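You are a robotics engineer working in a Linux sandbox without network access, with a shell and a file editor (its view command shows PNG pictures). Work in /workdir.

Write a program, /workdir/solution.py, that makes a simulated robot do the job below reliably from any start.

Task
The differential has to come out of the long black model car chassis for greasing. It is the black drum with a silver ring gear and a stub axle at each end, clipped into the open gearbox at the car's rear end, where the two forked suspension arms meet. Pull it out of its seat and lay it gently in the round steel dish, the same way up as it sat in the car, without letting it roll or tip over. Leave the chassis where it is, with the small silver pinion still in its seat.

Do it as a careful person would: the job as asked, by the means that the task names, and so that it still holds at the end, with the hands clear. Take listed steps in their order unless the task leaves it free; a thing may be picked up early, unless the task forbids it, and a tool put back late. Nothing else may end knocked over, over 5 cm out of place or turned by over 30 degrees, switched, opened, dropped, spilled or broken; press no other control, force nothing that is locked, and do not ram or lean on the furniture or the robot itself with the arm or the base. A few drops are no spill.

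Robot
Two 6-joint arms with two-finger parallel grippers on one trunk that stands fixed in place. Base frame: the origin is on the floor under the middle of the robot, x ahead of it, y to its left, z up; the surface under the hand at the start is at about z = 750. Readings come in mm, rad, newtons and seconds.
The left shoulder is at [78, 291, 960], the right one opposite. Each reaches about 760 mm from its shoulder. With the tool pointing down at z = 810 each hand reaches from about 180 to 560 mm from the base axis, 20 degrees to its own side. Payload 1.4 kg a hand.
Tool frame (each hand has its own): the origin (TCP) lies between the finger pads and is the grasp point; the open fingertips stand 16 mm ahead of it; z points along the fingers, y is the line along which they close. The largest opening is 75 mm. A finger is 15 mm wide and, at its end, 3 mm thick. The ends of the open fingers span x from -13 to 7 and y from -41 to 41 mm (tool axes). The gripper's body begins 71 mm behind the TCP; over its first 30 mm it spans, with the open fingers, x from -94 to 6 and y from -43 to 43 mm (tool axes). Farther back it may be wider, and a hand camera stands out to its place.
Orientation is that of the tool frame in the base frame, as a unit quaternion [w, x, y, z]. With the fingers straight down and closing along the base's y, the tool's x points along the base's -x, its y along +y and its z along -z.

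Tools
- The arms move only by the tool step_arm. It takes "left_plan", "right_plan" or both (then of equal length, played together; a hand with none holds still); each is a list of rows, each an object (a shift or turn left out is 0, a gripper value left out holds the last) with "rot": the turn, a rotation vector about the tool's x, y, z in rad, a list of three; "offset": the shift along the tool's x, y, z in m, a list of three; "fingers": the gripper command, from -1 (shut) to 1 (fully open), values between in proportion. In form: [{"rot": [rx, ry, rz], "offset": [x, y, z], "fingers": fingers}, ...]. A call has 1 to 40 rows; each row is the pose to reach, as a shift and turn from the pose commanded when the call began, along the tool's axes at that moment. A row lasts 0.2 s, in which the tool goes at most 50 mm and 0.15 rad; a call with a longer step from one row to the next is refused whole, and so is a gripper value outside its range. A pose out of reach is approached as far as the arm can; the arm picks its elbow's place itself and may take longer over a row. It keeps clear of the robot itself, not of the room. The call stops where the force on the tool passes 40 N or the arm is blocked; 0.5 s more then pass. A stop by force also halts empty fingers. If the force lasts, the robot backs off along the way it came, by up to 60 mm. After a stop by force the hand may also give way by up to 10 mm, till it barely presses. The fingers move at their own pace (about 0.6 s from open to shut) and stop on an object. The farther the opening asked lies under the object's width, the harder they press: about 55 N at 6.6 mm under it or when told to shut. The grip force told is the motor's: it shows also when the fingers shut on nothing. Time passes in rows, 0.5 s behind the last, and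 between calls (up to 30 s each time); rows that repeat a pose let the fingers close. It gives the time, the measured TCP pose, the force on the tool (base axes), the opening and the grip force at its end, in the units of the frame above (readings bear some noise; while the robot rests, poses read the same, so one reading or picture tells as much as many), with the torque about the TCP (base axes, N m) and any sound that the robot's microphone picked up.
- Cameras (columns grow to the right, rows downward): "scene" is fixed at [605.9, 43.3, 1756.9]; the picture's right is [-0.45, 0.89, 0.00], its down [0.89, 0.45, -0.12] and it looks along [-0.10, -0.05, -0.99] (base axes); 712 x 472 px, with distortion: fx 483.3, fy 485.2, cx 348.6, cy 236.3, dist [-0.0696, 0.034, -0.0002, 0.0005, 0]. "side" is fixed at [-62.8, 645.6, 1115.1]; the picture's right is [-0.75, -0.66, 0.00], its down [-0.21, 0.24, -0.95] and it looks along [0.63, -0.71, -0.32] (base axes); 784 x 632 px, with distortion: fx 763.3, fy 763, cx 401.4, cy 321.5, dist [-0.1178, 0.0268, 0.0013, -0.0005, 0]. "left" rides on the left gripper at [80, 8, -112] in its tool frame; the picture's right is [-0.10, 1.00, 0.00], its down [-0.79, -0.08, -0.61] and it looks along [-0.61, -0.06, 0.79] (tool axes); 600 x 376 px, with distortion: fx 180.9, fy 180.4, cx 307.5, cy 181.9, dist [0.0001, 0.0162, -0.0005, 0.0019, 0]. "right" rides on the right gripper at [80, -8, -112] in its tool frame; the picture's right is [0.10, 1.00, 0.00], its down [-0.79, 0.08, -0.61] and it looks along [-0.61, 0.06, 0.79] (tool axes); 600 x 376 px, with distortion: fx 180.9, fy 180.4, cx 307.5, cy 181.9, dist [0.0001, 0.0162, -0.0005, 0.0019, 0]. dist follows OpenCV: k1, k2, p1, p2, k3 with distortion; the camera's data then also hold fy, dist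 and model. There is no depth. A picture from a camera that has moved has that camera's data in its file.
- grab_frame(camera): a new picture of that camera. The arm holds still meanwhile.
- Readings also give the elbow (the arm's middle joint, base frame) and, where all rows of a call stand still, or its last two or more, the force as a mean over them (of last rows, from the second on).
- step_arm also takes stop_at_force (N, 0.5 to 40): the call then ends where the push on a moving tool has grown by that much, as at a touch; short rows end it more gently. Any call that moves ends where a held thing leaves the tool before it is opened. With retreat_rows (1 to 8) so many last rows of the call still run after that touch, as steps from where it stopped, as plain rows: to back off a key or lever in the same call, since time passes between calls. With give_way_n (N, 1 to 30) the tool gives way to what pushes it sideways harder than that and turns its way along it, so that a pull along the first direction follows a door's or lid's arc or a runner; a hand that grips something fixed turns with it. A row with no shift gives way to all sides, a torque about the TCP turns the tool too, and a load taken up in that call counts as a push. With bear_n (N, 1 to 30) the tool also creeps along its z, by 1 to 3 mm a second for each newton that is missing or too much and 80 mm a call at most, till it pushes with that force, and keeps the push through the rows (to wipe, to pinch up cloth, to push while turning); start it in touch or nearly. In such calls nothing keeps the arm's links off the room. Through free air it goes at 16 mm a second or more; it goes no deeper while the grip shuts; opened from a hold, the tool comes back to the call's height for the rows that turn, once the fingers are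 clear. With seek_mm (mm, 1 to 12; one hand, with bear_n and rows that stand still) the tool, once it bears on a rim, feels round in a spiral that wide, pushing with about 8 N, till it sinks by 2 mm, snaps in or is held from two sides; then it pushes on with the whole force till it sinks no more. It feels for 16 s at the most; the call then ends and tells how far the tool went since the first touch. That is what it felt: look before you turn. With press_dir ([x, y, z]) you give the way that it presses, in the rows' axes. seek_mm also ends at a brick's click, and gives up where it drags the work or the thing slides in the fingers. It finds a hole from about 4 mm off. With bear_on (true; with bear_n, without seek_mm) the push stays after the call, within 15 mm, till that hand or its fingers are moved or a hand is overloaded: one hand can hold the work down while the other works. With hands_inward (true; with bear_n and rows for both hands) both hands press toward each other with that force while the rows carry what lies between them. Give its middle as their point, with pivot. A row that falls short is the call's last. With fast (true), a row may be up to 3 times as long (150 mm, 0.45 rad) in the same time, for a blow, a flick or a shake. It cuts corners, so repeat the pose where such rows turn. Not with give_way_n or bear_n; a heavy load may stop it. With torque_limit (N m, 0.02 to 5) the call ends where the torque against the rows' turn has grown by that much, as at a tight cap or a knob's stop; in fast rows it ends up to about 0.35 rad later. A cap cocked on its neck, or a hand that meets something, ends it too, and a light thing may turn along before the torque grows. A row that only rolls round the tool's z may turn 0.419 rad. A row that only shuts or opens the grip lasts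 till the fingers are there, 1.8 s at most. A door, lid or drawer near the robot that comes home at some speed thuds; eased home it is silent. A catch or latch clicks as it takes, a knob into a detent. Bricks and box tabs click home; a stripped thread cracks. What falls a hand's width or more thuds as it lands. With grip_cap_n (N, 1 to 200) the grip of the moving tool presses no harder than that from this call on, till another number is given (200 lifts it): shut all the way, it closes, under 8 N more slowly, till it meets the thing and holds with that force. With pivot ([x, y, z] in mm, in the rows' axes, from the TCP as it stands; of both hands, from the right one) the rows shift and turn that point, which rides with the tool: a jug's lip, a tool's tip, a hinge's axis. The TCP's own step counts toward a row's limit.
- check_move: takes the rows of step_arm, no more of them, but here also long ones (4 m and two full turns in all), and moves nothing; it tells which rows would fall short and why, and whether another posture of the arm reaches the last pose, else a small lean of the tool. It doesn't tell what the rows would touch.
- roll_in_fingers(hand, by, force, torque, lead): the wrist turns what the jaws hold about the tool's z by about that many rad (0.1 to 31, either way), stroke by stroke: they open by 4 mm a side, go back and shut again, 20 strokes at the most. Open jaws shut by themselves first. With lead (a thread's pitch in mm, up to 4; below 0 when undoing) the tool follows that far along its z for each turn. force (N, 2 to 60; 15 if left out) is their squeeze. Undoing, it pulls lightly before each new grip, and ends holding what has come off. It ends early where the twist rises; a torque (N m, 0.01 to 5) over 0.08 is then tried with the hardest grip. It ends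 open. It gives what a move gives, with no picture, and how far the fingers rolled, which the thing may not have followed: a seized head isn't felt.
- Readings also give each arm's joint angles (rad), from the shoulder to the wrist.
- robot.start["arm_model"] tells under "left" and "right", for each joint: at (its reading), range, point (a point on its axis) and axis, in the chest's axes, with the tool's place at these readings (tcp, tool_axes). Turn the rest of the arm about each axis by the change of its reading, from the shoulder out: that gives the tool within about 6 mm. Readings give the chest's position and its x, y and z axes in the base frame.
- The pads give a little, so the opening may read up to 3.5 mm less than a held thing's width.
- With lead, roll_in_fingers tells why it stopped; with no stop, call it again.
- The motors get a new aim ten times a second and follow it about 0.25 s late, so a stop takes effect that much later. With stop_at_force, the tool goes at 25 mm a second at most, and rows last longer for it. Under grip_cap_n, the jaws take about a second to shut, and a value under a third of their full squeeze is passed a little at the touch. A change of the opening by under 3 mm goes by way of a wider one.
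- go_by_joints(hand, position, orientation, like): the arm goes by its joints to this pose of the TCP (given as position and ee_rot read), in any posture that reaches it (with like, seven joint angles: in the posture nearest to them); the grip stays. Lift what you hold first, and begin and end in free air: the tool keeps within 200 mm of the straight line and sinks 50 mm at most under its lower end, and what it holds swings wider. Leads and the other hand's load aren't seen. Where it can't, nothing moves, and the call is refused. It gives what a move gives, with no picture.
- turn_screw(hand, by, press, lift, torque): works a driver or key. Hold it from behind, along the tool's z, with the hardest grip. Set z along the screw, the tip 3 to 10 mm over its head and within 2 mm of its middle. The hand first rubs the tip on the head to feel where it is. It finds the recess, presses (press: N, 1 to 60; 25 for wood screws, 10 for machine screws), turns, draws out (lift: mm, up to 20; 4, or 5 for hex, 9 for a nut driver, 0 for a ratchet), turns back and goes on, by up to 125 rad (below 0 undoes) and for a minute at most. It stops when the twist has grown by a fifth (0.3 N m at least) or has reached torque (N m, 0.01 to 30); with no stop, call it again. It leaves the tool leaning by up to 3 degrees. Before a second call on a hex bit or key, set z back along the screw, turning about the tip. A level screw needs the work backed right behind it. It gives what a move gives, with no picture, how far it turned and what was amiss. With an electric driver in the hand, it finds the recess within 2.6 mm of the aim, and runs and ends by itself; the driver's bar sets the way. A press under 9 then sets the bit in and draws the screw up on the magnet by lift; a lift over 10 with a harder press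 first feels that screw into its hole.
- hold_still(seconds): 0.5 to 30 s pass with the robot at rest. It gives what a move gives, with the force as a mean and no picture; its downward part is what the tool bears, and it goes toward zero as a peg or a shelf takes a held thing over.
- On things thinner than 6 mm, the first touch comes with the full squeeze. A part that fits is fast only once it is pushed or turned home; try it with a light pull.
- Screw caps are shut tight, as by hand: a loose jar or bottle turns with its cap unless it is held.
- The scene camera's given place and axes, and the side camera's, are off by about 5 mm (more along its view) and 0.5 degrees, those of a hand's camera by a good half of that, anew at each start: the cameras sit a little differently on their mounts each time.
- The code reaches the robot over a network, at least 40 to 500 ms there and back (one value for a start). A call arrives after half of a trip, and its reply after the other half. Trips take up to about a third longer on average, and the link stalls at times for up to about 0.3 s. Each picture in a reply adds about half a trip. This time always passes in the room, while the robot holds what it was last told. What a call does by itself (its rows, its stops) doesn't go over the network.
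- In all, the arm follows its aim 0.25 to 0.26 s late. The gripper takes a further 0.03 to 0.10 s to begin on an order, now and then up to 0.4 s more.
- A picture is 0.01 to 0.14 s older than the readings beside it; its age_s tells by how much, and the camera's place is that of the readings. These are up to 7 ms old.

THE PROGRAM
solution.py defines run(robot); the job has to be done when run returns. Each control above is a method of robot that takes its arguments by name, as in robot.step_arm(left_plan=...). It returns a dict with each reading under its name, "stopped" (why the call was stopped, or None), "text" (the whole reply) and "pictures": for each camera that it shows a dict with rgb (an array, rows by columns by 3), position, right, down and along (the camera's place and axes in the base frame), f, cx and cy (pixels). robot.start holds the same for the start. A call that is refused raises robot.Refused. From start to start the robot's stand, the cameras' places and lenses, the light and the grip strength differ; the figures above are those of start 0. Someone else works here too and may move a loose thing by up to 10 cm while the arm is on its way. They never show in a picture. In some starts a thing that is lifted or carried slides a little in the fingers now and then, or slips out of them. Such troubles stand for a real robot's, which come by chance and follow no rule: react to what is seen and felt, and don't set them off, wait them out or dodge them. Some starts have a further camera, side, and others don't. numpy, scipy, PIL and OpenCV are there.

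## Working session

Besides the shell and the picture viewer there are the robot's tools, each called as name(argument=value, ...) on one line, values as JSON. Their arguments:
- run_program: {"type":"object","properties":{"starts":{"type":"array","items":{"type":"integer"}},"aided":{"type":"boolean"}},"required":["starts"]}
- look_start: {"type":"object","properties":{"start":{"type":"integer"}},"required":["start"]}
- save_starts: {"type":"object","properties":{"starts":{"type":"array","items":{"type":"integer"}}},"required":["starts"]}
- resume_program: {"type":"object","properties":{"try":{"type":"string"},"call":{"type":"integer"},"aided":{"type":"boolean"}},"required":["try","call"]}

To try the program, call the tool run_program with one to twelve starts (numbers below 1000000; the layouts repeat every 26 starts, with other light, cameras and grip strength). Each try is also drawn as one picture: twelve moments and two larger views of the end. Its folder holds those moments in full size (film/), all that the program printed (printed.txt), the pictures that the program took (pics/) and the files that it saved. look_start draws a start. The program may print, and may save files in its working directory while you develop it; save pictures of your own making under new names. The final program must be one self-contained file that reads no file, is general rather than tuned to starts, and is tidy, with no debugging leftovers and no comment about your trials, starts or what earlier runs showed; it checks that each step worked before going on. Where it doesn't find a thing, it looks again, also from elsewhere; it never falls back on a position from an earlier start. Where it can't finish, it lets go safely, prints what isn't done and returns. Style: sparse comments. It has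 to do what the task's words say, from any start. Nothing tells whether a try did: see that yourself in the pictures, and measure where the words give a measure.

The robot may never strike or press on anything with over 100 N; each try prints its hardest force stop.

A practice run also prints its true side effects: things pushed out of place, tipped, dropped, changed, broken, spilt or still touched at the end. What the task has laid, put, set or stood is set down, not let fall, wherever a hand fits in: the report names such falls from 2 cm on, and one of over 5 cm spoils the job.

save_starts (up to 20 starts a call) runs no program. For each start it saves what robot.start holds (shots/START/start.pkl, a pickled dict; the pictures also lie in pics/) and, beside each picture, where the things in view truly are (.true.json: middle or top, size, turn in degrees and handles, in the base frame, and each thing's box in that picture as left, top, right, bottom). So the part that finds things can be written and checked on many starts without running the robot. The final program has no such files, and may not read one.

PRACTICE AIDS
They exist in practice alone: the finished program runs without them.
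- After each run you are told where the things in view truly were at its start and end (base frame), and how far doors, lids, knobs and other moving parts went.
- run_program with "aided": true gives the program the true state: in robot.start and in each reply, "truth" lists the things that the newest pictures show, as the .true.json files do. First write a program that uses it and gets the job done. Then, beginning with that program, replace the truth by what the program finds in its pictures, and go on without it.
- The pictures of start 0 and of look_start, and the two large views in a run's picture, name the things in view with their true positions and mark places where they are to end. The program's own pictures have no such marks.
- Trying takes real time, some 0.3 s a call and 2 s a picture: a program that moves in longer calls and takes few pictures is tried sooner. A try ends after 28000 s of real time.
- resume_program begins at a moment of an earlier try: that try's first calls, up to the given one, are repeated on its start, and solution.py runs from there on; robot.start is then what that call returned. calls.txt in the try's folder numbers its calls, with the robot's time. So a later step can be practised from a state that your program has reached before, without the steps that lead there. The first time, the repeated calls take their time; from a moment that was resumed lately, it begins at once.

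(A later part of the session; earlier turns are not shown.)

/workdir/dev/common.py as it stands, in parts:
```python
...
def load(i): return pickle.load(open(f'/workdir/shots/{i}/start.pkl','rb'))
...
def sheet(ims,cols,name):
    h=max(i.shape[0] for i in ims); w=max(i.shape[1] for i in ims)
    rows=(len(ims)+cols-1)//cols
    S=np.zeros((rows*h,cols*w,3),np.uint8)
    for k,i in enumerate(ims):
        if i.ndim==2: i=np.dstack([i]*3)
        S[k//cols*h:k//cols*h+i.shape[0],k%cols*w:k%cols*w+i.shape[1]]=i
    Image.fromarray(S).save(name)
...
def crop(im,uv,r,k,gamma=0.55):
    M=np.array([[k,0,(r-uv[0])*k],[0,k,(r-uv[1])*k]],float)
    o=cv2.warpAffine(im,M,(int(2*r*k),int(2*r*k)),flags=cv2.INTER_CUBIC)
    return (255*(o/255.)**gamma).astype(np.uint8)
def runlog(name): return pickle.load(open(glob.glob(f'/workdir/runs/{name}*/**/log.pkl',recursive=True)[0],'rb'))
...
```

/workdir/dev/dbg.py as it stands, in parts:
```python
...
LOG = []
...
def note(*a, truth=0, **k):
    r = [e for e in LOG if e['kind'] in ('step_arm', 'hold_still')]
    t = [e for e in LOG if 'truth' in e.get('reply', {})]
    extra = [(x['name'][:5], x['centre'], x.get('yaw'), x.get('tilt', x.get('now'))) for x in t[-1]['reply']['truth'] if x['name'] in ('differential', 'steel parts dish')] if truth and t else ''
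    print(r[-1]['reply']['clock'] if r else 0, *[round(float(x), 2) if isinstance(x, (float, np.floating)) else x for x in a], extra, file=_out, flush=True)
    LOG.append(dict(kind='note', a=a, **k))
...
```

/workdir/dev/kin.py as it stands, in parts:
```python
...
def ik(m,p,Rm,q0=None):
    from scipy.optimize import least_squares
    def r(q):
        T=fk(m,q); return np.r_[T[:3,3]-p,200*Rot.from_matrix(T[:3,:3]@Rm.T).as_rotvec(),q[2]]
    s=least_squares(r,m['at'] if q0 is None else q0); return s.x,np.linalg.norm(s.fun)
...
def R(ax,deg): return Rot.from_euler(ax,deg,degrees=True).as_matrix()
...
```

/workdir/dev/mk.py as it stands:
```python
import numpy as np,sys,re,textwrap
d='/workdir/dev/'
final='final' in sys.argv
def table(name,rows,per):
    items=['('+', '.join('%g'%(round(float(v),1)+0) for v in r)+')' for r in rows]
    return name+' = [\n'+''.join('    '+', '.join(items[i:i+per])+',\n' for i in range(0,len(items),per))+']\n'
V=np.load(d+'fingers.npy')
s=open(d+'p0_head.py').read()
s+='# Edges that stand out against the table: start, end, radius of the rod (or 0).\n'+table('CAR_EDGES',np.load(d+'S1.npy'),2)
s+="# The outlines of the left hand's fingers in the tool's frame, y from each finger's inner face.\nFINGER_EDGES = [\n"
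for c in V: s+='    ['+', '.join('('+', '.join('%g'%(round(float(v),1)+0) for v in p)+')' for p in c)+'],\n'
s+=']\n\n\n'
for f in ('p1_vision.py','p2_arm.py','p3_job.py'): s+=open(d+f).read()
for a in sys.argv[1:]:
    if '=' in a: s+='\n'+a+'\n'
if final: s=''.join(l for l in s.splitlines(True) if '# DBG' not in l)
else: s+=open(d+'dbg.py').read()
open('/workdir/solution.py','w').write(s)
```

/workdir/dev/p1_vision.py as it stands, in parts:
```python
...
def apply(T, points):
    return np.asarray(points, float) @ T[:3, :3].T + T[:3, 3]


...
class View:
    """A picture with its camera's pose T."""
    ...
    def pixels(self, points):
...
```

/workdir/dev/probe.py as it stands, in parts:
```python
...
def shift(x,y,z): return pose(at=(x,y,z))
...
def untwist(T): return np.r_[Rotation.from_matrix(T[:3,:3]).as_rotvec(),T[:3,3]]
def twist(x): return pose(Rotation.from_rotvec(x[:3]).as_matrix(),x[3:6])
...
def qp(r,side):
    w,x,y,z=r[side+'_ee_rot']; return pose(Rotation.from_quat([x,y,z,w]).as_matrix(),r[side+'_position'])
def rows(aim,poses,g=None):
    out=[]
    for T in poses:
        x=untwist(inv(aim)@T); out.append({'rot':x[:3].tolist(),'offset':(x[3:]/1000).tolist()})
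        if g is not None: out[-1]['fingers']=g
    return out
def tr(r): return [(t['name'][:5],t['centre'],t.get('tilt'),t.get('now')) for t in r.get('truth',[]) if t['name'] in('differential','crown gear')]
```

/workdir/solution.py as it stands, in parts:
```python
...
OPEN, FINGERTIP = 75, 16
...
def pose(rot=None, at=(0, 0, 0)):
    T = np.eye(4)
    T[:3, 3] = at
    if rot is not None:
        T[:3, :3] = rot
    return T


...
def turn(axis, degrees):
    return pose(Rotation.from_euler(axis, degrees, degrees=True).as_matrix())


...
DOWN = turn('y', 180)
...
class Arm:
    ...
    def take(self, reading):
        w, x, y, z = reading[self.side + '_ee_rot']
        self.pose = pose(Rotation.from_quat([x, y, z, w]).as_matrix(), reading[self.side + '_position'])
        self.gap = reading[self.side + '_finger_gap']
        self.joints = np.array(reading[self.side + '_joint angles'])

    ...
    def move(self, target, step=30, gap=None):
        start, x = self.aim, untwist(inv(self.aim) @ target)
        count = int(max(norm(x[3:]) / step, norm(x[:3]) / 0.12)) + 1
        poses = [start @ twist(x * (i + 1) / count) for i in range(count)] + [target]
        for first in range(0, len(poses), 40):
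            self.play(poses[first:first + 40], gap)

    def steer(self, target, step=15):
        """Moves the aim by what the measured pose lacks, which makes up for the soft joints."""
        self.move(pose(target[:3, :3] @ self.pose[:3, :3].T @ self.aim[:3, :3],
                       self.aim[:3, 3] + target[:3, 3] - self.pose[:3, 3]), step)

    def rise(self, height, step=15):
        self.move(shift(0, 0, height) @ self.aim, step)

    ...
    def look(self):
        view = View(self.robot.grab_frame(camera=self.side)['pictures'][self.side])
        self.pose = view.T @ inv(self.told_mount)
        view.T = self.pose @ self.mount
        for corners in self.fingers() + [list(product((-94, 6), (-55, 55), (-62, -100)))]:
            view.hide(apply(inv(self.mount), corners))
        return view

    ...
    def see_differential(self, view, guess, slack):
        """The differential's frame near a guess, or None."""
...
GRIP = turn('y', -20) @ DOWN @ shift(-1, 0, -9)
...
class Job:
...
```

View /workdir/runs/016_start19/film.png

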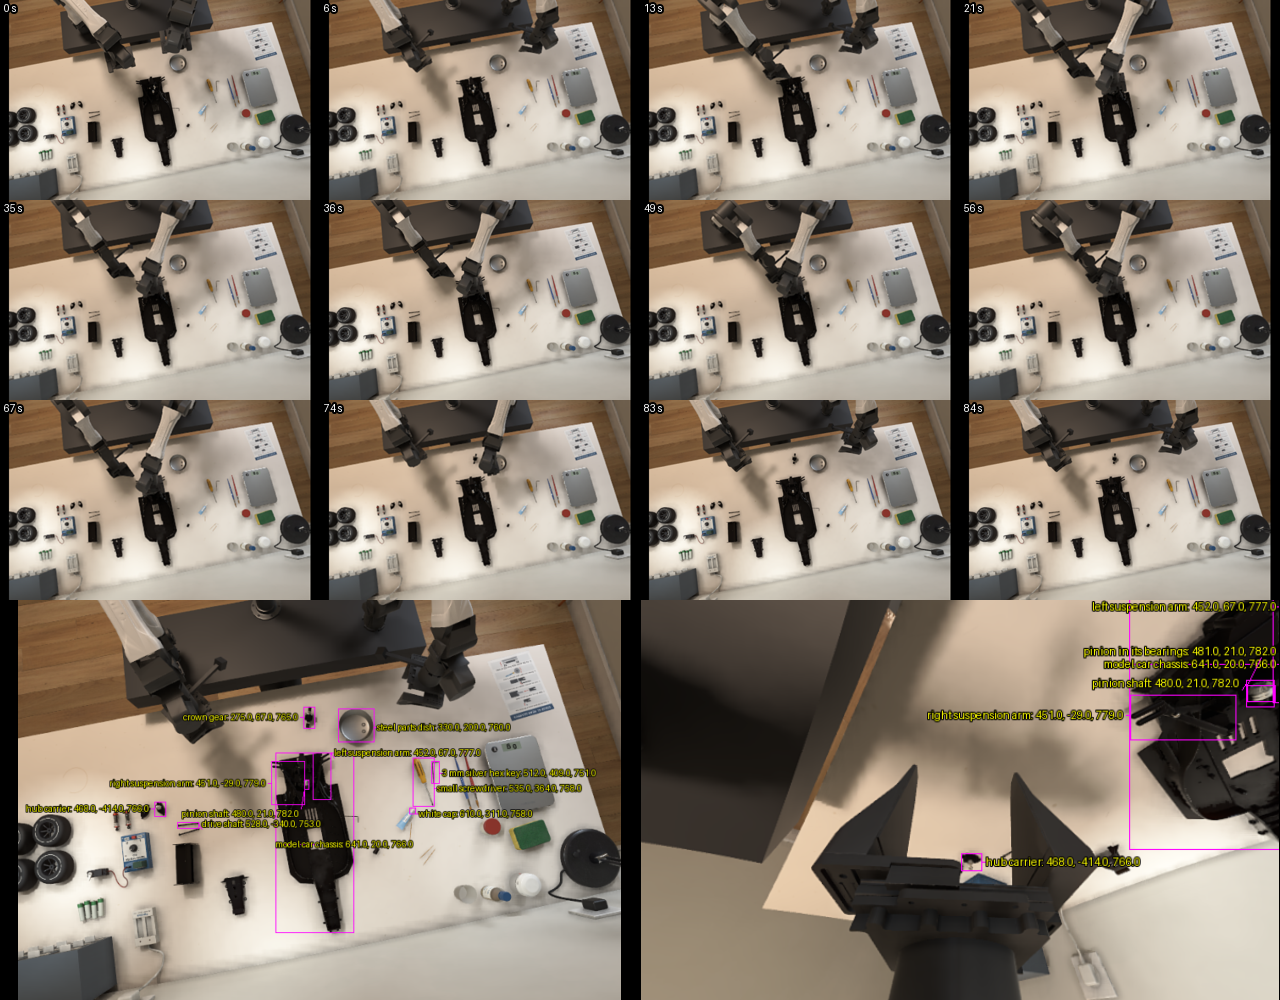

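```bash
cd /workdir/dev; cat probe.py; grep -n "" ../runs/016_start13/calls.txt | sed -n 40,62p | cut -c1-150; cat kin.py | head -40; cat coll.py | head -60
```

```text
import numpy as np, pickle
from numpy.linalg import inv
from scipy.spatial.transform import Rotation
def pose(rot=None, at=(0,0,0)):
    T=np.eye(4); T[:3,3]=at
    if rot is not None: T[:3,:3]=rot
    return T
def shift(x,y,z): return pose(at=(x,y,z))
def turn(a,d): return pose(Rotation.from_euler(a,d,degrees=True).as_matrix())
def untwist(T): return np.r_[Rotation.from_matrix(T[:3,:3]).as_rotvec(),T[:3,3]]
def twist(x): return pose(Rotation.from_rotvec(x[:3]).as_matrix(),x[3:6])
DOWN=turn('y',180)
def qp(r,side):
    w,x,y,z=r[side+'_ee_rot']; return pose(Rotation.from_quat([x,y,z,w]).as_matrix(),r[side+'_position'])
def rows(aim,poses,g=None):
    out=[]
    for T in poses:
        x=untwist(inv(aim)@T); out.append({'rot':x[:3].tolist(),'offset':(x[3:]/1000).tolist()})
        if g is not None: out[-1]['fingers']=g
    return out
def tr(r): return [(t['name'][:5],t['centre'],t.get('tilt'),t.get('now')) for t in r.get('truth',[]) if t['name'] in('differential','crown gear')]
40:40 43.0 s step_arm
41:41 44.6 s step_arm
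42:42 46.4 s step_arm
43:43 48.0 s step_arm
44:44 49.4 s step_arm
45:45 50.8 s step_arm
46:46 50.9 s grab_frame
47:47 52.0 s step_arm
48:48 54.6 s step_arm
49:49 54.7 s check_move
50:50 60.5 s step_arm
51:51 60.5 s grab_frame
52:52 62.2 s step_arm
53:53 62.3 s grab_frame
54:54 64.7 s step_arm
55:55 64.7 s grab_frame
56:56 66.6 s step_arm
57:57 66.7 s grab_frame
58:58 68.6 s step_arm
59:59 70.0 s step_arm
60:60 71.2 s step_arm
61:61 72.6 s step_arm
62:62 73.8 s step_arm
from common import *
from scipy.spatial.transform import Rotation as Rot
def fk(m,q):
    T=np.eye(4)
    for i in range(7):
        a=np.array(m['axis'][i],float)
        if not a.any(): continue
        a/=np.linalg.norm(a)
        Rm=Rot.from_rotvec(a*(q[i]-m['at'][i])).as_matrix(); p=np.array(m['point'][i])
        J=np.eye(4); J[:3,:3]=Rm; J[:3,3]=p-Rm@p; T=T@J
    E=np.eye(4); E[:3,:3]=np.array(m['tool_axes']).T; E[:3,3]=m['tcp']
    T=T@E; T[2,3]+=960; return T
def ik(m,p,Rm,q0=None):
    from scipy.optimize import least_squares
    def r(q):
        T=fk(m,q); return np.r_[T[:3,3]-p,200*Rot.from_matrix(T[:3,:3]@Rm.T).as_rotvec(),q[2]]
    s=least_squares(r,m['at'] if q0 is None else q0); return s.x,np.linalg.norm(s.fun)
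DOWN=np.array([[-1.,0,0],[0,1,0],[0,0,-1]])
def R(ax,deg): return Rot.from_euler(ax,deg,degrees=True).as_matrix()
if __name__=='__main__':
    m=load(2)['arm_model']['left']
    print(fk(m,[0.565, 1.208, 0.0, 0.49, 1.292, 1.574, 0.564]).round(2))
    for p in ([456,22,832],[456,72,832],[456,22,795]):
        for lean in (0,10,20,30):
            q,e=ik(m,np.array(p),R('y',-lean)@DOWN); print(p,lean,q.round(2),round(e,1))
    L=runlog('003_start2'); ims=[]
    for e in L:
        if e['tag'] in('v2','v3','v4','v5','r1','r2'): ims.append((255*(e['reply']['pictures'][e['cam']]['rgb']/255.)**.6).astype(np.uint8))
    sheet(ims,3,'a.png')
from kin import *; from trk import *
from scipy.spatial import cKDTree
import itertools
np.set_printoptions(suppress=True,precision=2,linewidth=170)
def box(x,y,z,d=8): return np.array(list(itertools.product(*[np.linspace(a,b,max(2,int(abs(b-a)/d)+1)) for a,b in (x,y,z)])))
def hand(gap,sg):
    P=[]
    for z in np.arange(16,-72,-4):
        x0=np.interp(-z,[-16,22,50,62,71],[-8,-35,-68,-94,-94]); t=np.interp(-z,[-16,18,61],[3,9,26])
        for x in np.linspace(x0,8,int((8-x0)/6)+2):
            tt=np.interp(x,[x0,8],[min(t,8),t])
            for s in (1,-1): P.append([[x,s*gap/2,z],[x,s*(gap/2+tt),z]])
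    P.append(box((-94,6),(-43,43),(-101,-71))); P.append(box((-94,-74),(-20,20),(-130,-101)))
    a=np.arange(0,6.28,.3)
    for z in range(-215,-100,8): P.append(np.c_[-44+30*np.cos(a),30*np.sin(a),a*0+z])
    P.append(box((-14,80),(-6,6),(-136,-120))); P.append(box((70,108),(sg*8-14,sg*8+14),(-142,-104)))
    P.append(box((-120,-20),(-35,35),(-270,-170),14))
    return np.vstack(P)
def line(*pts):
    return np.vstack([np.linspace(a,b,int(np.linalg.norm(np.subtract(a,b))/4)+2) for a,b in zip(pts[:-1],pts[1:])])
OB=np.vstack([line((60,-10,-5),(0,-47,2),(-45,-67,4),(-54,-88,4)),line((-35,-65,4),(-41,-88,4)),line((10,-40,-15),(50,-48,-8),(90,-72,-2),(200,-82,0),(270,-70,0)),box((-18,30),(-31,31),(6,6)),box((-17,17),(-12,12),(17,17))])
s=load(0); ML=s['arm_model']['left']; MR=s['arm_model']['right']
def jac(m,q):
    T=fk(m,q); J=np.zeros((6,7))
    for i in range(7):
        U=fk(m,q+np.eye(7)[i]*1e-5); J[:3,i]=(U[:3,3]-T[:3,3])/1e-5; J[3:,i]=Rot.from_matrix(U[:3,:3]@T[:3,:3].T).as_rotvec()/1e-5
    return J
HL=hand(71,1); HR=hand(0,-1)
def leftcloud(lean=20,gap=71,hs=(0,20,40,60)):
    HL=hand(gap,1)
    G=pose(R('y',-lean)@DOWN)@pose(p=[-1,0,-13]); return np.vstack([ap(G,HL)+[0,0,h] for h in hs])
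if __name__=='__main__':
    tl=cKDTree(leftcloud()); to=cKDTree(OB); D=np.array([456,72,782]); out=[]
    for P in [(-35,0,0),(-42,-5,0),(-48,-30,-17),(-50,-45,-17),(95,-15,-30),(100,-35,-30),(120,-15,-30),(120,-40,-30),(140,-35,-30),(60,-80,-30)]:
        res=[]
        for tilt in (15,25,35,45,55):
            for az in range(0,121,20):
                for yaw in range(-120,121,30):
                    Rm=R('z',az)@R('y',-tilt)@R('z',yaw-az)@DOWN
                    T=pose(Rm,P)@pose(p=[0,0,-16]); C=ap(T,HR)
                    far=HR[:,2]<-25
                    low=C[far,2].min()+32
                    if low<20: continue
                    cl=tl.query(C[::3],distance_upper_bound=60)[0].min()
                    if cl<12: continue
                    co=to.query(C,distance_upper_bound=60)[0].min()
                    if co<8: continue
                    q,e=ik(MR,T[:3,3]+D,Rm,[-.5,.8,0,1.3,.5,1.5,0])
                    if e>3 or q[3]<.7 or abs(q[4])>1.2 or abs(q[6])>1.9: continue
                    res.append((min(cl,35)+min(co,15)+20*min(q[3],1.2),tilt,az,yaw,round(min(cl,60)),round(min(co,60)),round(low),q.round(2),jac(MR,q)[2].round()))
        res.sort(key=lambda r:-r[0]); print(P,len(res),flush=True)
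        for r in res[:4]: print('   ',*r[1:])
```

```bash
cd /workdir/dev; cat probe.py > ../solution.py; cat >> ../solution.py <<'E'
def run(robot):
    r=robot.start; aim=qp(r,'left'); L=[]
    def go(T,step=15,**k):
        nonlocal aim,r
        x=untwist(inv(aim)@T); n=int(max(np.linalg.norm(x[3:])/step,np.linalg.norm(x[:3])/.1))+1
        r=robot.step_arm(left_plan=rows(aim,[aim@twist(x*(i+1)/n) for i in range(n)]+[T],k.pop('g',None)),**k); aim=T
        print(np.round(r['left_position']),r['left_finger_gap'],r['left_grip_force'],tr(r),[t['handles'] for t in r['truth'] if t['name']=='crown gear'],r['stopped'])
    go(shift(0,0,10)@aim)
    go(shift(-30,215,0)@aim,25)
    for i in range(6):
        d=[t for t in r['truth'] if t['name']=='differential'][0]['centre']
        if d[2]<768.5: break
        go(shift(0,0,min(-2,(767-d[2])*.8))@aim,6)
    go(aim,grip_cap_n=5,g=-1)
    go(shift(0,0,-5)@aim,2)
    for i in range(26):
        go(shift(5,0,0)@aim,3)
        L.append((r,robot.grab_frame(camera='left')))
    pickle.dump(L,open('roll.pkl','wb'))
E
```

```text
(no output)
```

resume_program(try="016_start13", call=48, aided=true)

```text
start 13: the program ran to its end; ended at 101 s after 59 calls; force stops 0; side effects: crown gear is still touched; picture: runs/017_start13/film.png
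truly, at the start (base frame, mm): model car chassis middle [642.0, 20.0, 766.0], turned -90.0 degrees; steel parts dish middle [330.0, 200.0, 760.0], turned -90.0 degrees; right suspension arm middle [452.0, -29.0, 779.0], turned to -0.0 degrees (shut 0.0, open 22.0); steel washer middle [327.0, 226.0, 755.0], turned -50.0 degrees; steel washer middle [348.0, 222.0, 755.0], turned -90.0 degrees; left suspension arm middle [453.0, 67.0, 777.0], turned to -0.0 degrees (shut 0.0, open 22.0); differential middle [456.0, 22.0, 782.0], turned -90.0 degrees; crown gear middle [456.0, 25.0, 782.0], turned to -0.0 degrees (shut 0.0, open 360.0); pinion shaft middle [481.0, 21.0, 782.0], turned to -0.0 degrees (shut 0.0, open 360.0); pinion in its bearings middle [482.0, 21.0, 782.0], turned -90.0 degrees; drive shaft middle [528.0, -340.0, 753.0], turned -94.0 degrees; drive shaft middle [550.0, -340.0, 753.0], turned -84.0 degrees; wheel nut middle [465.0, -415.0, 780.0], turned -70.0 degrees; hub carrier middle [468.0, -414.0, 766.0], turned -70.0 degrees; wheel nut middle [465.0, -460.0, 780.0], turned -120.0 degrees; 2 mm black hex key middle [600.0, 125.0, 751.0], turned -102.0 degrees
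truly, at the end (base frame, mm): model car chassis middle [641.0, 20.0, 766.0], turned -90.0 degrees; steel parts dish middle [330.0, 200.0, 760.0], turned -90.0 degrees; differential middle [564.0, 232.0, 767.0], turned -90.0 degrees; crown gear middle [564.0, 235.0, 767.0], turned to 3.7 degrees (shut 0.0, open 360.0); thread lock tube middle [629.0, 288.0, 756.0], turned 39.0 degrees; white cap middle [610.0, 311.0, 758.0], turned 39.0 degrees; 2 mm black hex key middle [600.0, 125.0, 751.0], turned -102.0 degrees; cocktail stick middle [673.0, 292.0, 751.0], turned -18.0 degrees; small screwdriver middle [536.0, 364.0, 758.0], turned 7.0 degrees; drive cup middle [704.0, 182.0, 756.0], turned 47.0 degrees; 3 mm silver hex key middle [512.0, 409.0, 751.0], turned -10.0 degrees; left suspension arm middle [452.0, 66.0, 777.0], turned to -0.0 degrees (shut 0.0, open 22.0); cocktail stick middle [735.0, 325.0, 751.0], turned -59.0 degrees; steel washer middle [348.0, 222.0, 755.0], turned -90.0 degrees; cocktail stick middle [750.0, 330.0, 751.0], turned -50.0 degrees; pinion in its bearings middle [481.0, 20.0, 782.0], turned -90.0 degrees
truly, parts that move: right suspension arm turns from 0 (shut) to 22 (open) degrees: -0 at the start, -0 to -0 on the way, -0 at the end; left suspension arm turns from 0 (shut) to 22 (open) degrees: -0 at the start, -0 to -0 on the way, -0 at the end; crown gear turns from 0 (shut) to 360 (open) degrees: -0 at the start, -1.4 to 5.4 on the way, 3.7 at the end; pinion shaft turns from 0 (shut) to 360 (open) degrees: -0 at the start, -0.2 to 2.5 on the way, 2.5 at the end; parts scale tare button slides from 0 (shut) to 2 (open) mm: -0 at the start, -0 to -0 on the way, -0 at the end
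.0, 779.0]]] None
[480. 234. 777.] 61.9 6.5 [('diffe', [484.0, 233.0, 767.0], 7, None), ('crown', [484.0, 235.0, 767.0], None, 3.7)] [[[485.0, 232.0, 779.0]]] None
[485. 234. 777.] 61.9 6.5 [('diffe', [489.0, 233.0, 767.0], 7, None), ('crown', [489.0, 235.0, 767.0], None, 3.7)] [[[490.0, 232.0, 779.0]]] None
[490. 234. 777.] 61.9 6.5 [('diffe', [494.0, 233.0, 767.0], 7, None), ('crown', [494.0, 235.0, 767.0], None, 3.7)] [[[495.0, 232.0, 779.0]]] None
[494. 234. 778.] 61.9 5.7 [('diffe', [499.0, 232.0, 767.0], 7, None), ('crown', [499.0, 235.0, 767.0], None, 3.7)] [[[499.0, 232.0, 779.0]]] None
[500. 234. 777.] 61.9 6.5 [('diffe', [504.0, 232.0, 767.0], 7, None), ('crown', [504.0, 235.0, 767.0], None, 3.7)] [[[505.0, 232.0, 779.0]]] None
[504. 233. 778.] 61.9 6.7 [('diffe', [508.0, 232.0, 767.0], 7, None), ('crown', [508.0, 234.0, 767.0], None, 3.7)] [[[509.0, 231.0, 779.0]]] None
[510. 234. 778.] 61.9 6.1 [('diffe', [514.0, 232.0, 767.0], 7, None), ('crown', [514.0, 235.0, 767.0], None, 3.7)] [[[515.0, 232.0, 779.0]]] None
[515. 233. 778.] 61.9 6.2 [('diffe', [519.0, 232.0, 767.0], 7, None), ('crown', [519.0, 235.0, 767.0], None, 3.7)] [[[520.0, 231.0, 779.0]]] None
[521. 234. 778.] 61.9 6.5 [('diffe', [525.0, 233.0, 767.0], 7, None), ('crown', [525.0, 235.0, 767.0], None, 3.7)] [[[525.0, 232.0, 779.0]]] None
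[526. 233. 778.] 61.9 5.9 [('diffe', [530.0, 232.0, 767.0], 7, None), ('crown', [530.0, 235.0, 767.0], None, 3.7)] [[[531.0, 232.0, 779.0]]] None
[531. 233. 778.] 61.9 6.8 [('diffe', [535.0, 232.0, 767.0], 7, None), ('crown', [535.0, 235.0, 767.0], None, 3.7)] [[[535.0, 232.0, 779.0]]] None
[536. 233. 778.] 61.9 6.3 [('diffe', [540.0, 232.0, 767.0], 7, None), ('crown', [540.0, 235.0, 767.0], None, 3.7)] [[[541.0, 232.0, 779.0]]] None
[541. 233. 778.] 61.9 6.2 [('diffe', [545.0, 232.0, 767.0], 7, None), ('crown', [545.0, 234.0, 767.0], None, 3.7)] [[[545.0, 231.0, 779.0]]] None
[545. 233. 778.] 61.9 5.7 [('diffe', [549.0, 231.0, 767.0], 7, None), ('crown', [549.0, 234.0, 767.0], None, 3.7)] [[[550.0, 231.0, 779.0]]] None
[550. 234. 778.] 61.9 6.5 [('diffe', [554.0, 232.0, 767.0], 7, None), ('crown', [554.0, 235.0, 767.0], None, 3.7)] [[[554.0, 232.0, 779.0]]] None
[555. 234. 778.] 61.9 6.1 [('diffe', [559.0, 232.0, 767.0], 7, None), ('crown', [559.0, 235.0, 767.0], None, 3.7)] [[[560.0, 232.0, 779.0]]] None
[560. 233. 778.] 61.9 6.4 [('diffe', [564.0, 232.0, 767.0], 7, None), ('crown', [564.0, 235.0, 767.0], None, 3.7)] [[[565.0, 232.0, 779.0]]] None
```

```bash
cd /workdir/dev; cat >> dbg.py <<'E'
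def revive(robot, name):
    """A Job for a resumed try, with the earlier try's start data and calibration."""
    L = pickle.load(open(f'/workdir/runs/{name}/log.pkl', 'rb')); now = robot.start
    robot.start = L[0]['reply']; job = Job(robot)
    for arm in (job.left, job.right):
        arm.take(now); arm.aim = arm.pose
        arm.mount = [e['mount'] for e in L if e['kind'] == 'note' and e['a'][:2] == ('car', arm.side)][0]
    return job, L
E
python3 mk.py; cat >> ../solution.py <<'E'
def _run(robot):
    job,L=revive(robot,'016_start13'); left=job.left
    def T(): 
        t=[e for e in LOG if 'truth' in e.get('reply',{})][-1]['reply']['truth']
        d=[x for x in t if x['name']=='differential'][0]; c=[x for x in t if x['name']=='crown gear'][0]
        return d['centre'],d['yaw'],d['tilt'],np.subtract(c['handles'][0],d['centre']).tolist()
    def grip(lean): return turn('y',-lean)@DOWN@shift(-1,0,-10)
    left.rise(10); left.move(shift(-15,190,0)@left.aim,25)
    lean=20; at=left.pose@inv(GRIP); at=pose(at=at[:3,3])
    for cycle in range(6):
        lean=38 if cycle else 20
        left.steer(pose(at=(left.pose@inv(grip(lean)))[:3,3]*[0,0,1]+at[:3,3]*[1,1,0])@turn('x',14)@grip(lean))
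        for i in range(20):
            if T()[0][2]<765.5: break
            left.rise(min(-1.5,(764-T()[0][2])*.7),4)
        D=left.pose@inv(grip(lean)); left.grip(OPEN); note('down',T())
        left.rise(25,5); 
        D=left.see_differential(left.look(),D,4); note('seen',T())
        level=pose(at=D[:3,3])
        for k,(ln,cx,cz) in enumerate(((45,-25,70),(40,-48,60))):
            cam=level@shift(cx,0,cz)@turn('y',-ln)@DOWN@shift(-80,-8,112)
            left.steer(cam); left.look(); note('close',cycle,k,T())
        left.rise(20)
        left.steer(D@shift(0,0,35)@grip(-25))
        for h in (35,20,10):
            left.steer(D@shift(0,0,h)@grip(-25),8); view=left.look(); d=left.see_differential(view,D,3); D=d if d is not None else D
        for _ in range(2): left.steer(D@grip(-25),4)
        left.grip(0); note('gripped',left.gap,T()); left.rise(30,5); left.look(); note('up',T())
E
```

```text
(no output)
```

resume_program(try="016_start13", call=48, aided=true)

```text
start 13: the program crashed; ended at 80 s after 17 calls; force stops 0; side effects: none; picture: runs/018_start13/film.png
truly, at the start (base frame, mm): model car chassis middle [642.0, 20.0, 766.0], turned -90.0 degrees; steel parts dish middle [330.0, 200.0, 760.0], turned -90.0 degrees; right suspension arm middle [452.0, -29.0, 779.0], turned to -0.0 degrees (shut 0.0, open 22.0); steel washer middle [327.0, 226.0, 755.0], turned -50.0 degrees; steel washer middle [348.0, 222.0, 755.0], turned -90.0 degrees; left suspension arm middle [453.0, 67.0, 777.0], turned to -0.0 degrees (shut 0.0, open 22.0); differential middle [456.0, 22.0, 782.0], turned -90.0 degrees; crown gear middle [456.0, 25.0, 782.0], turned to -0.0 degrees (shut 0.0, open 360.0); pinion shaft middle [481.0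, 21.0, 782.0], turned to -0.0 degrees (shut 0.0, open 360.0); pinion in its bearings middle [482.0, 21.0, 782.0], turned -90.0 degrees; drive shaft middle [528.0, -340.0, 753.0], turned -94.0 degrees; drive shaft middle [550.0, -340.0, 753.0], turned -84.0 degrees; wheel nut middle [465.0, -415.0, 780.0], turned -70.0 degrees; hub carrier middle [468.0, -414.0, 766.0], turned -70.0 degrees; wheel nut middle [465.0, -460.0, 780.0], turned -120.0 degrees; 2 mm black hex key middle [600.0, 125.0, 751.0], turned -102.0 degrees
truly, at the end (base frame, mm): model car chassis middle [641.0, 20.0, 766.0], turned -90.0 degrees; steel parts dish middle [330.0, 200.0, 760.0], turned -90.0 degrees; crown gear middle [450.0, 209.0, 765.0], turned to 3.7 degrees (shut 0.0, open 360.0); differential middle [450.0, 206.0, 764.0], turned -91.0 degrees; left suspension arm middle [452.0, 66.0, 777.0], turned to -0.0 degrees (shut 0.0, open 22.0); steel washer middle [348.0, 222.0, 755.0], turned -90.0 degrees; 2 mm black hex key middle [600.0, 125.0, 751.0], turned -102.0 degrees; steel washer middle [327.0, 226.0, 755.0], turned -50.0 degrees; small screwdriver middle [536.0, 364.0, 758.0], turned 7.0 degrees; pinion shaft middle [481.0, 20.0, 782.0], turned to 2.5 degrees (shut 0.0, open 360.0); pinion in its bearings middle [481.0, 20.0, 782.0], turned -90.0 degrees; white cap middle [610.0, 311.0, 758.0], turned 39.0 degrees; thread lock tube middle [629.0, 288.0, 756.0], turned 39.0 degrees; 3 mm silver hex key middle [512.0, 409.0, 751.0], turned -10.0 degrees; cocktail stick middle [673.0, 292.0, 751.0], turned -18.0 degrees; right suspension arm middle [451.0, -30.0, 779.0], turned to -0.0 degrees (shut 0.0, open 22.0)
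truly, parts that move: right suspension arm turns from 0 (shut) to 22 (open) degrees: -0 at the start, -0 to -0 on the way, -0 at the end; left suspension arm turns from 0 (shut) to 22 (open) degrees: -0 at the start, -0 to -0 on the way, -0 at the end; crown gear turns from 0 (shut) to 360 (open) degrees: -0 at the start, -0 to 3.7 on the way, 3.7 at the end; pinion shaft turns from 0 (shut) to 360 (open) degrees: -0 at the start, -0 to 2.5 on the way, 2.5 at the end
Traceback (most recent call last):
  File "solution.py", line 601, in run
    try: _run(Spy(robot))
         ~~~~^^^^^^^^^^^^
  File "solution.py", line 634, in _run
    left.steer(D@shift(0,0,35)@grip(-25))
    ~~~~~~~~~~^^^^^^^^^^^^^^^^^^^^^^^^^^^
  File "solution.py", line 349, in steer
    self.move(pose(target[:3, :3] @ self.pose[:3, :3].T @ self.aim[:3, :3],
    ~~~~~~~~~^^^^^^^^^^^^^^^^^^^^^^^^^^^^^^^^^^^^^^^^^^^^^^^^^^^^^^^^^^^^^^
  File "solution.py", line 345, in move
    self.play(poses[first:first + 40], gap)
    ~~~~~~~~~^^^^^^^^^^^^^^^^^^^^^^^^^^^^^^
  File "solution.py", line 338, in play
    raise Trouble(f"the {self.side} arm stopped: {reply['stopped'] or 'out of reach'}")
<run_path>.Trouble: the left arm stopped: out of reach
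```

```bash
cd /workdir/dev; cat > t.py <<'E'
from kin import *
from vis import turn,shift,pose,DOWN as _ if 0 else None
E
cat > t.py <<'E'
from kin import *
m=load(0)['arm_model']['left']; print(m['range'])
lo,hi=np.array(m['range']).T
for p in ((450,206),(400,150),(330,100),(277,66),(330,330),(400,-50),(420,60)):
    print(p)
    for yaw in range(-150,151,30):
        s=''
        for lean in range(-40,50,10):
            Rm=R('z',yaw)@R('y',-lean)@DOWN; P=np.array([*p,765.])-Rm[:,2]*10
            q,e=ik(m,P,Rm,[0,1,0,1.2,1,1.57,np.radians(-yaw)])
            ok=e<2 and (q>=lo-1e-3).all() and (q<=hi+1e-3).all()
            s+=' %3d'%lean if ok else '   .'
        print('  yaw %4d'%yaw,s)
E
python3 t.py; cat ../runs/018_start13/notes.txt
```

```text
[[-2.58309, 3.01942], [-1.53589, 2.05949], [0.0, 0.0], [0.03491, 3.05433], [-1.53589, 1.53589], [0.03491, 3.10669], [-2.05949, 2.05949]]
(450, 206)
  yaw -150    .   .   .   .   .   .   .   .   .
  yaw -120    .   .   .   .   .   .   .   .   .
  yaw  -90    .   . -20 -10   .   .   .   .   .
  yaw  -60    .   .   . -10   0  10  20  30  40
  yaw  -30    .   . -20 -10   0  10  20  30  40
  yaw    0    .   . -20 -10   0  10  20  30  40
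  yaw   30    .   . -20 -10   0  10  20  30  40
  yaw   60    .   .   . -10   0  10  20  30  40
  yaw   90  -40 -30 -20 -10   0   .   .   .   .
  yaw  120    .   .   .   .   .   .   .   .   .
  yaw  150    .   .   .   .   .   .   .   .   .
(400, 150)
  yaw -150    .   .   .   .   .   .   .   .   .
  yaw -120    .   .   .   .   .   .   .   .   .
  yaw  -90    . -30 -20 -10   .   .   .   .   .
  yaw  -60    .   . -20 -10   0  10  20  30  40
  yaw  -30    .   . -20 -10   0  10  20  30  40
  yaw    0    .   . -20 -10   0  10  20  30  40
  yaw   30    . -30 -20 -10   0  10  20  30  40
  yaw   60  -40 -30 -20 -10   0  10  20  30  40
  yaw   90  -40 -30 -20 -10   0   .   .   .   .
  yaw  120    .   .   .   .   .   .   .   .   .
  yaw  150    .   .   .   .   .   .   .   .   .
(330, 100)
  yaw -150    .   .   .   .   .   .   .   .   .
  yaw -120    .   .   .   .   .   .   .   .   .
  yaw  -90  -40 -30 -20 -10   .   .   .   .   .
  yaw  -60    . -30 -20 -10   0  10  20  30  40
  yaw  -30    . -30 -20 -10   0  10  20  30  40
  yaw    0    . -30 -20 -10   0  10  20  30  40
  yaw   30  -40 -30 -20 -10   0  10  20  30  40
  yaw   60  -40 -30 -20 -10   0  10  20  30  40
  yaw   90  -40 -30 -20 -10   .   .   .   .   .
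  yaw  120    .   .   .   .   .   .   .   .   .
  yaw  150    .   .   .   .   .   .   .   .   .
(277, 66)
  yaw -150    .   .   .   .   .   .   .   .   .
  yaw -120    .   .   .   .   .   .   .   .   .
  yaw  -90  -40 -30 -20 -10   .   .   .   .   .
  yaw  -60    . -30 -20 -10   0  10  20  30  40
  yaw  -30    . -30 -20 -10   0  10  20  30  40
  yaw    0  -40 -30 -20 -10   0  10  20  30  40
  yaw   30  -40 -30 -20 -10   0  10  20  30  40
  yaw   60  -40 -30 -20 -10   0  10  20   .   .
  yaw   90  -40   .   .   .   .   .   .   .   .
  yaw  120    .   .   .   .   .   .   .   .   .
  yaw  150    .   .   .   .   .   .   .   .   .
(330, 330)
  yaw -150    .   .   .   .   .   .   .   .   .
  yaw -120    .   .   .   .   .   .   .   .   .
  yaw  -90  -40 -30 -20 -10   .   .   .   .   .
  yaw  -60  -40 -30 -20 -10   0  10  20  30  40
  yaw  -30  -40 -30 -20 -10   0  10  20  30  40
  yaw    0  -40 -30 -20 -10   0  10  20  30  40
  yaw   30  -40 -30 -20 -10   0  10  20  30  40
  yaw   60  -40 -30 -20 -10   0  10  20  30  40
  yaw   90  -40 -30 -20 -10   0   .   .   .   .
  yaw  120    .   .   .   .   .   .   .   .   .
  yaw  150    .   .   .   .   .   .   .   .   .
(400, -50)
  yaw -150    .   .   .   .   .   .   .   .   .
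  yaw -120    .   .   .   .   .   .   .   .   .
  yaw  -90    .   .   .   .   .   .   .   .   .
  yaw  -60    .   .   .   .   0  10  20  30  40
  yaw  -30    .   .   .   .   0  10  20  30  40
  yaw    0    .   .   .   .   0  10  20  30  40
  yaw   30    .   . -20 -10   0  10  20  30  40
  yaw   60  -40 -30 -20 -10   0  10  20  30   .
  yaw   90    .   .   .   .   .   .   .   .   .
  yaw  120    .   .   .   .   .   .   .   .   .
  yaw  150    .   .   .   .   .   .   .   .   .
(420, 60)
  yaw -150    .   .   .   .   .   .   .   .   .
  yaw -120    .   .   .   .   .   .   .   .   .
  yaw  -90    .   .   . -10   .   .   .   .   .
  yaw  -60    .   .   . -10   0  10  20  30  40
  yaw  -30    .   .   . -10   0  10  20  30  40
  yaw    0    .   .   . -10   0  10  20  30  40
  yaw   30    . -30 -20 -10   0  10  20  30  40
  yaw   60  -40 -30 -20 -10   0  10  20  30  40
  yaw   90  -40 -30 -20 -10   .   .   .   .   .
  yaw  120    .   .   .   .   .   .   .   .   .
  yaw  150    .   .   .   .   .   .   .   .   .
69.8 down ([450.0, 206.0, 764.0], -91.0, 18, [0.0, -4.0, 11.0]) 
71.7 diff 66 [0.9, -0.0, -4.7, 1.0, -4.5, -1.0] 
71.7 seen ([450.0, 206.0, 764.0], -91.0, 18, [0.0, -4.0, 11.0]) 
74.5 close 0 0 ([450.0, 206.0, 764.0], -91.0, 18, [0.0, -4.0, 11.0]) 
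76.0 close 0 1 ([450.0, 206.0, 764.0], -91.0, 18, [0.0, -4.0, 11.0]) 
80.0 !! ['left hand out of reach, approached as far as the arm can: row 9 (row 9: joint 4 at its end (1 is at the shoulder); short by 7.0 mm and 0.105 rad)'] None 
```

```bash
cd /workdir/dev; sed -i 's/grip(-25)/grip(-16)/g; s/range(6):$/range(7):/' ../solution.py; sed -i 's/shift(-15,190,0)/shift(-20,190,0)/' ../solution.py; tail -28 ../solution.py | head -12
```

```text
def _run(robot):
    job,L=revive(robot,'016_start13'); left=job.left
    def T(): 
        t=[e for e in LOG if 'truth' in e.get('reply',{})][-1]['reply']['truth']
        d=[x for x in t if x['name']=='differential'][0]; c=[x for x in t if x['name']=='crown gear'][0]
        return d['centre'],d['yaw'],d['tilt'],np.subtract(c['handles'][0],d['centre']).tolist()
    def grip(lean): return turn('y',-lean)@DOWN@shift(-1,0,-10)
    left.rise(10); left.move(shift(-20,190,0)@left.aim,25)
    lean=20; at=left.pose@inv(GRIP); at=pose(at=at[:3,3])
    for cycle in range(7):
        lean=38 if cycle else 20
        left.steer(pose(at=(left.pose@inv(grip(lean)))[:3,3]*[0,0,1]+at[:3,3]*[1,1,0])@turn('x',14)@grip(lean))
```

resume_program(try="016_start13", call=48, aided=true)

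```text
start 13: the program ran to its end; ended at 262 s after 172 calls; force stops 0; side effects: differential tipped; crown gear is still touched; picture: runs/019_start13/film.png
truly, at the start (base frame, mm): model car chassis middle [642.0, 20.0, 766.0], turned -90.0 degrees; steel parts dish middle [330.0, 200.0, 760.0], turned -90.0 degrees; right suspension arm middle [452.0, -29.0, 779.0], turned to -0.0 degrees (shut 0.0, open 22.0); steel washer middle [327.0, 226.0, 755.0], turned -50.0 degrees; steel washer middle [348.0, 222.0, 755.0], turned -90.0 degrees; left suspension arm middle [453.0, 67.0, 777.0], turned to -0.0 degrees (shut 0.0, open 22.0); differential middle [456.0, 22.0, 782.0], turned -90.0 degrees; crown gear middle [456.0, 25.0, 782.0], turned to -0.0 degrees (shut 0.0, open 360.0); pinion shaft middle [481.0, 21.0, 782.0], turned to -0.0 degrees (shut 0.0, open 360.0); pinion in its bearings middle [482.0, 21.0, 782.0], turned -90.0 degrees; drive shaft middle [528.0, -340.0, 753.0], turned -94.0 degrees; drive shaft middle [550.0, -340.0, 753.0], turned -84.0 degrees; wheel nut middle [465.0, -415.0, 780.0], turned -70.0 degrees; hub carrier middle [468.0, -414.0, 766.0], turned -70.0 degrees; wheel nut middle [465.0, -460.0, 780.0], turned -120.0 degrees; 2 mm black hex key middle [600.0, 125.0, 751.0], turned -102.0 degrees
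truly, at the end (base frame, mm): model car chassis middle [641.0, 20.0, 766.0], turned -90.0 degrees; steel parts dish middle [330.0, 200.0, 760.0], turned -90.0 degrees; differential middle [433.0, 217.0, 774.0], turned -89.0 degrees; crown gear middle [433.0, 219.0, 775.0], turned to 3.7 degrees (shut 0.0, open 360.0); steel washer middle [348.0, 222.0, 755.0], turned -90.0 degrees; steel washer middle [327.0, 226.0, 755.0], turned -50.0 degrees; left suspension arm middle [452.0, 66.0, 777.0], turned to -0.0 degrees (shut 0.0, open 22.0); small screwdriver middle [536.0, 364.0, 758.0], turned 7.0 degrees; white cap middle [610.0, 311.0, 758.0], turned 39.0 degrees; pinion shaft middle [481.0, 20.0, 782.0], turned to 2.5 degrees (shut 0.0, open 360.0); pinion in its bearings middle [481.0, 20.0, 782.0], turned -90.0 degrees; 3 mm silver hex key middle [512.0, 409.0, 751.0], turned -10.0 degrees; thread lock tube middle [629.0, 288.0, 756.0], turned 39.0 degrees; right suspension arm middle [451.0, -30.0, 779.0], turned to -0.0 degrees (shut 0.0, open 22.0); cocktail stick middle [673.0, 292.0, 751.0], turned -18.0 degrees; drive cup middle [704.0, 182.0, 756.0], turned 47.0 degrees
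truly, parts that move: right suspension arm turns from 0 (shut) to 22 (open) degrees: -0 at the start, -0 to -0 on the way, -0 at the end; left suspension arm turns from 0 (shut) to 22 (open) degrees: -0 at the start, -0 to -0 on the way, -0 at the end; crown gear turns from 0 (shut) to 360 (open) degrees: -0 at the start, -0 to 3.7 on the way, 3.7 at the end; pinion shaft turns from 0 (shut) to 360 (open) degrees: -0 at the start, -0 to 2.5 on the way, 2.5 at the end
```

```bash
cd /workdir/dev; grep -E "down|gripped|up|!!" ../runs/019_start13/notes.txt; cat > t.py <<'E'
from vis import *
L=runlog('019_start13'); ims=[]
for e in L:
    if e['kind']=='grab_frame': last=e
    if e['kind']=='note' and e['a'][0]=='close' and e['a'][2]==0:
        v=View(last['reply']['pictures']['left']); c=v.pixels(apply(inv(v.T),e['a'][3][0]))
        dark=(v.grey<0.3*v.white); dark[170:]=0; ys,xs=np.nonzero(dark[:,200:420]); 
        o=crop(v.lens['rgb'],c+[0,0],95,4.2,0.45)[130:-130].copy(); h=e['a'][3][3]
        cv2.putText(o,'%d'%np.degrees(np.arctan2(h[0],h[2]/.95)),(10,30),0,1,(255,0,0),2); ims.append(o)
sheet(ims,2,'a.png')
E
python3 t.py
```

```text
68.8 down ([445.0, 206.0, 764.0], -91.0, 18, [0.0, -4.0, 11.0]) 
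86.9 gripped 61.4 ([445.0, 206.0, 764.0], -92.0, 17, [0.0, -4.0, 12.0]) 
88.9 up ([438.0, 208.0, 775.0], -92.0, 18, [1.0, -4.0, 11.0]) 
97.6 down ([439.0, 209.0, 764.0], -87.0, 52, [-10.0, -3.0, 7.0]) 
116.5 gripped 61.4 ([439.0, 207.0, 764.0], -88.0, 52, [-10.0, -2.0, 7.0]) 
118.5 up ([436.0, 211.0, 769.0], -88.0, 51, [-10.0, -3.0, 7.0]) 
127.7 down ([441.0, 211.0, 764.0], -88.0, 104, [-11.0, 1.0, -4.0]) 
146.2 gripped 61.4 ([439.0, 211.0, 764.0], -92.0, 105, [-11.0, 1.0, -4.0]) 
148.2 up ([435.0, 218.0, 768.0], -92.0, 103, [-11.0, 2.0, -4.0]) 
156.3 down ([439.0, 212.0, 764.0], -88.0, 153, [-4.0, 3.0, -11.0]) 
174.6 gripped 61.4 ([439.0, 211.0, 765.0], -88.0, 154, [-4.0, 2.0, -12.0]) 
176.6 up ([436.0, 213.0, 774.0], -88.0, 153, [-4.0, 2.0, -11.0]) 
184.9 down ([439.0, 212.0, 764.0], -89.0, 144, [7.0, 3.0, -9.0]) 
203.3 gripped 61.4 ([439.0, 214.0, 764.0], -90.0, 144, [7.0, 2.0, -9.0]) 
205.3 up ([433.0, 219.0, 769.0], -91.0, 145, [7.0, 3.0, -9.0]) 
213.4 down ([439.0, 211.0, 764.0], -90.0, 94, [12.0, 0.0, 0.0]) 
231.5 gripped 61.4 ([439.0, 210.0, 764.0], -90.0, 93, [12.0, 0.0, 0.0]) 
233.5 up ([433.0, 216.0, 768.0], -90.0, 95, [12.0, 0.0, -1.0]) 
241.4 down ([440.0, 214.0, 764.0], -88.0, 42, [7.0, -2.0, 9.0]) 
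259.8 gripped 61.4 ([439.0, 215.0, 764.0], -89.0, 43, [7.0, -3.0, 9.0]) 
261.7 up ([433.0, 217.0, 773.0], -89.0, 45, [7.0, -3.0, 9.0]) 
```

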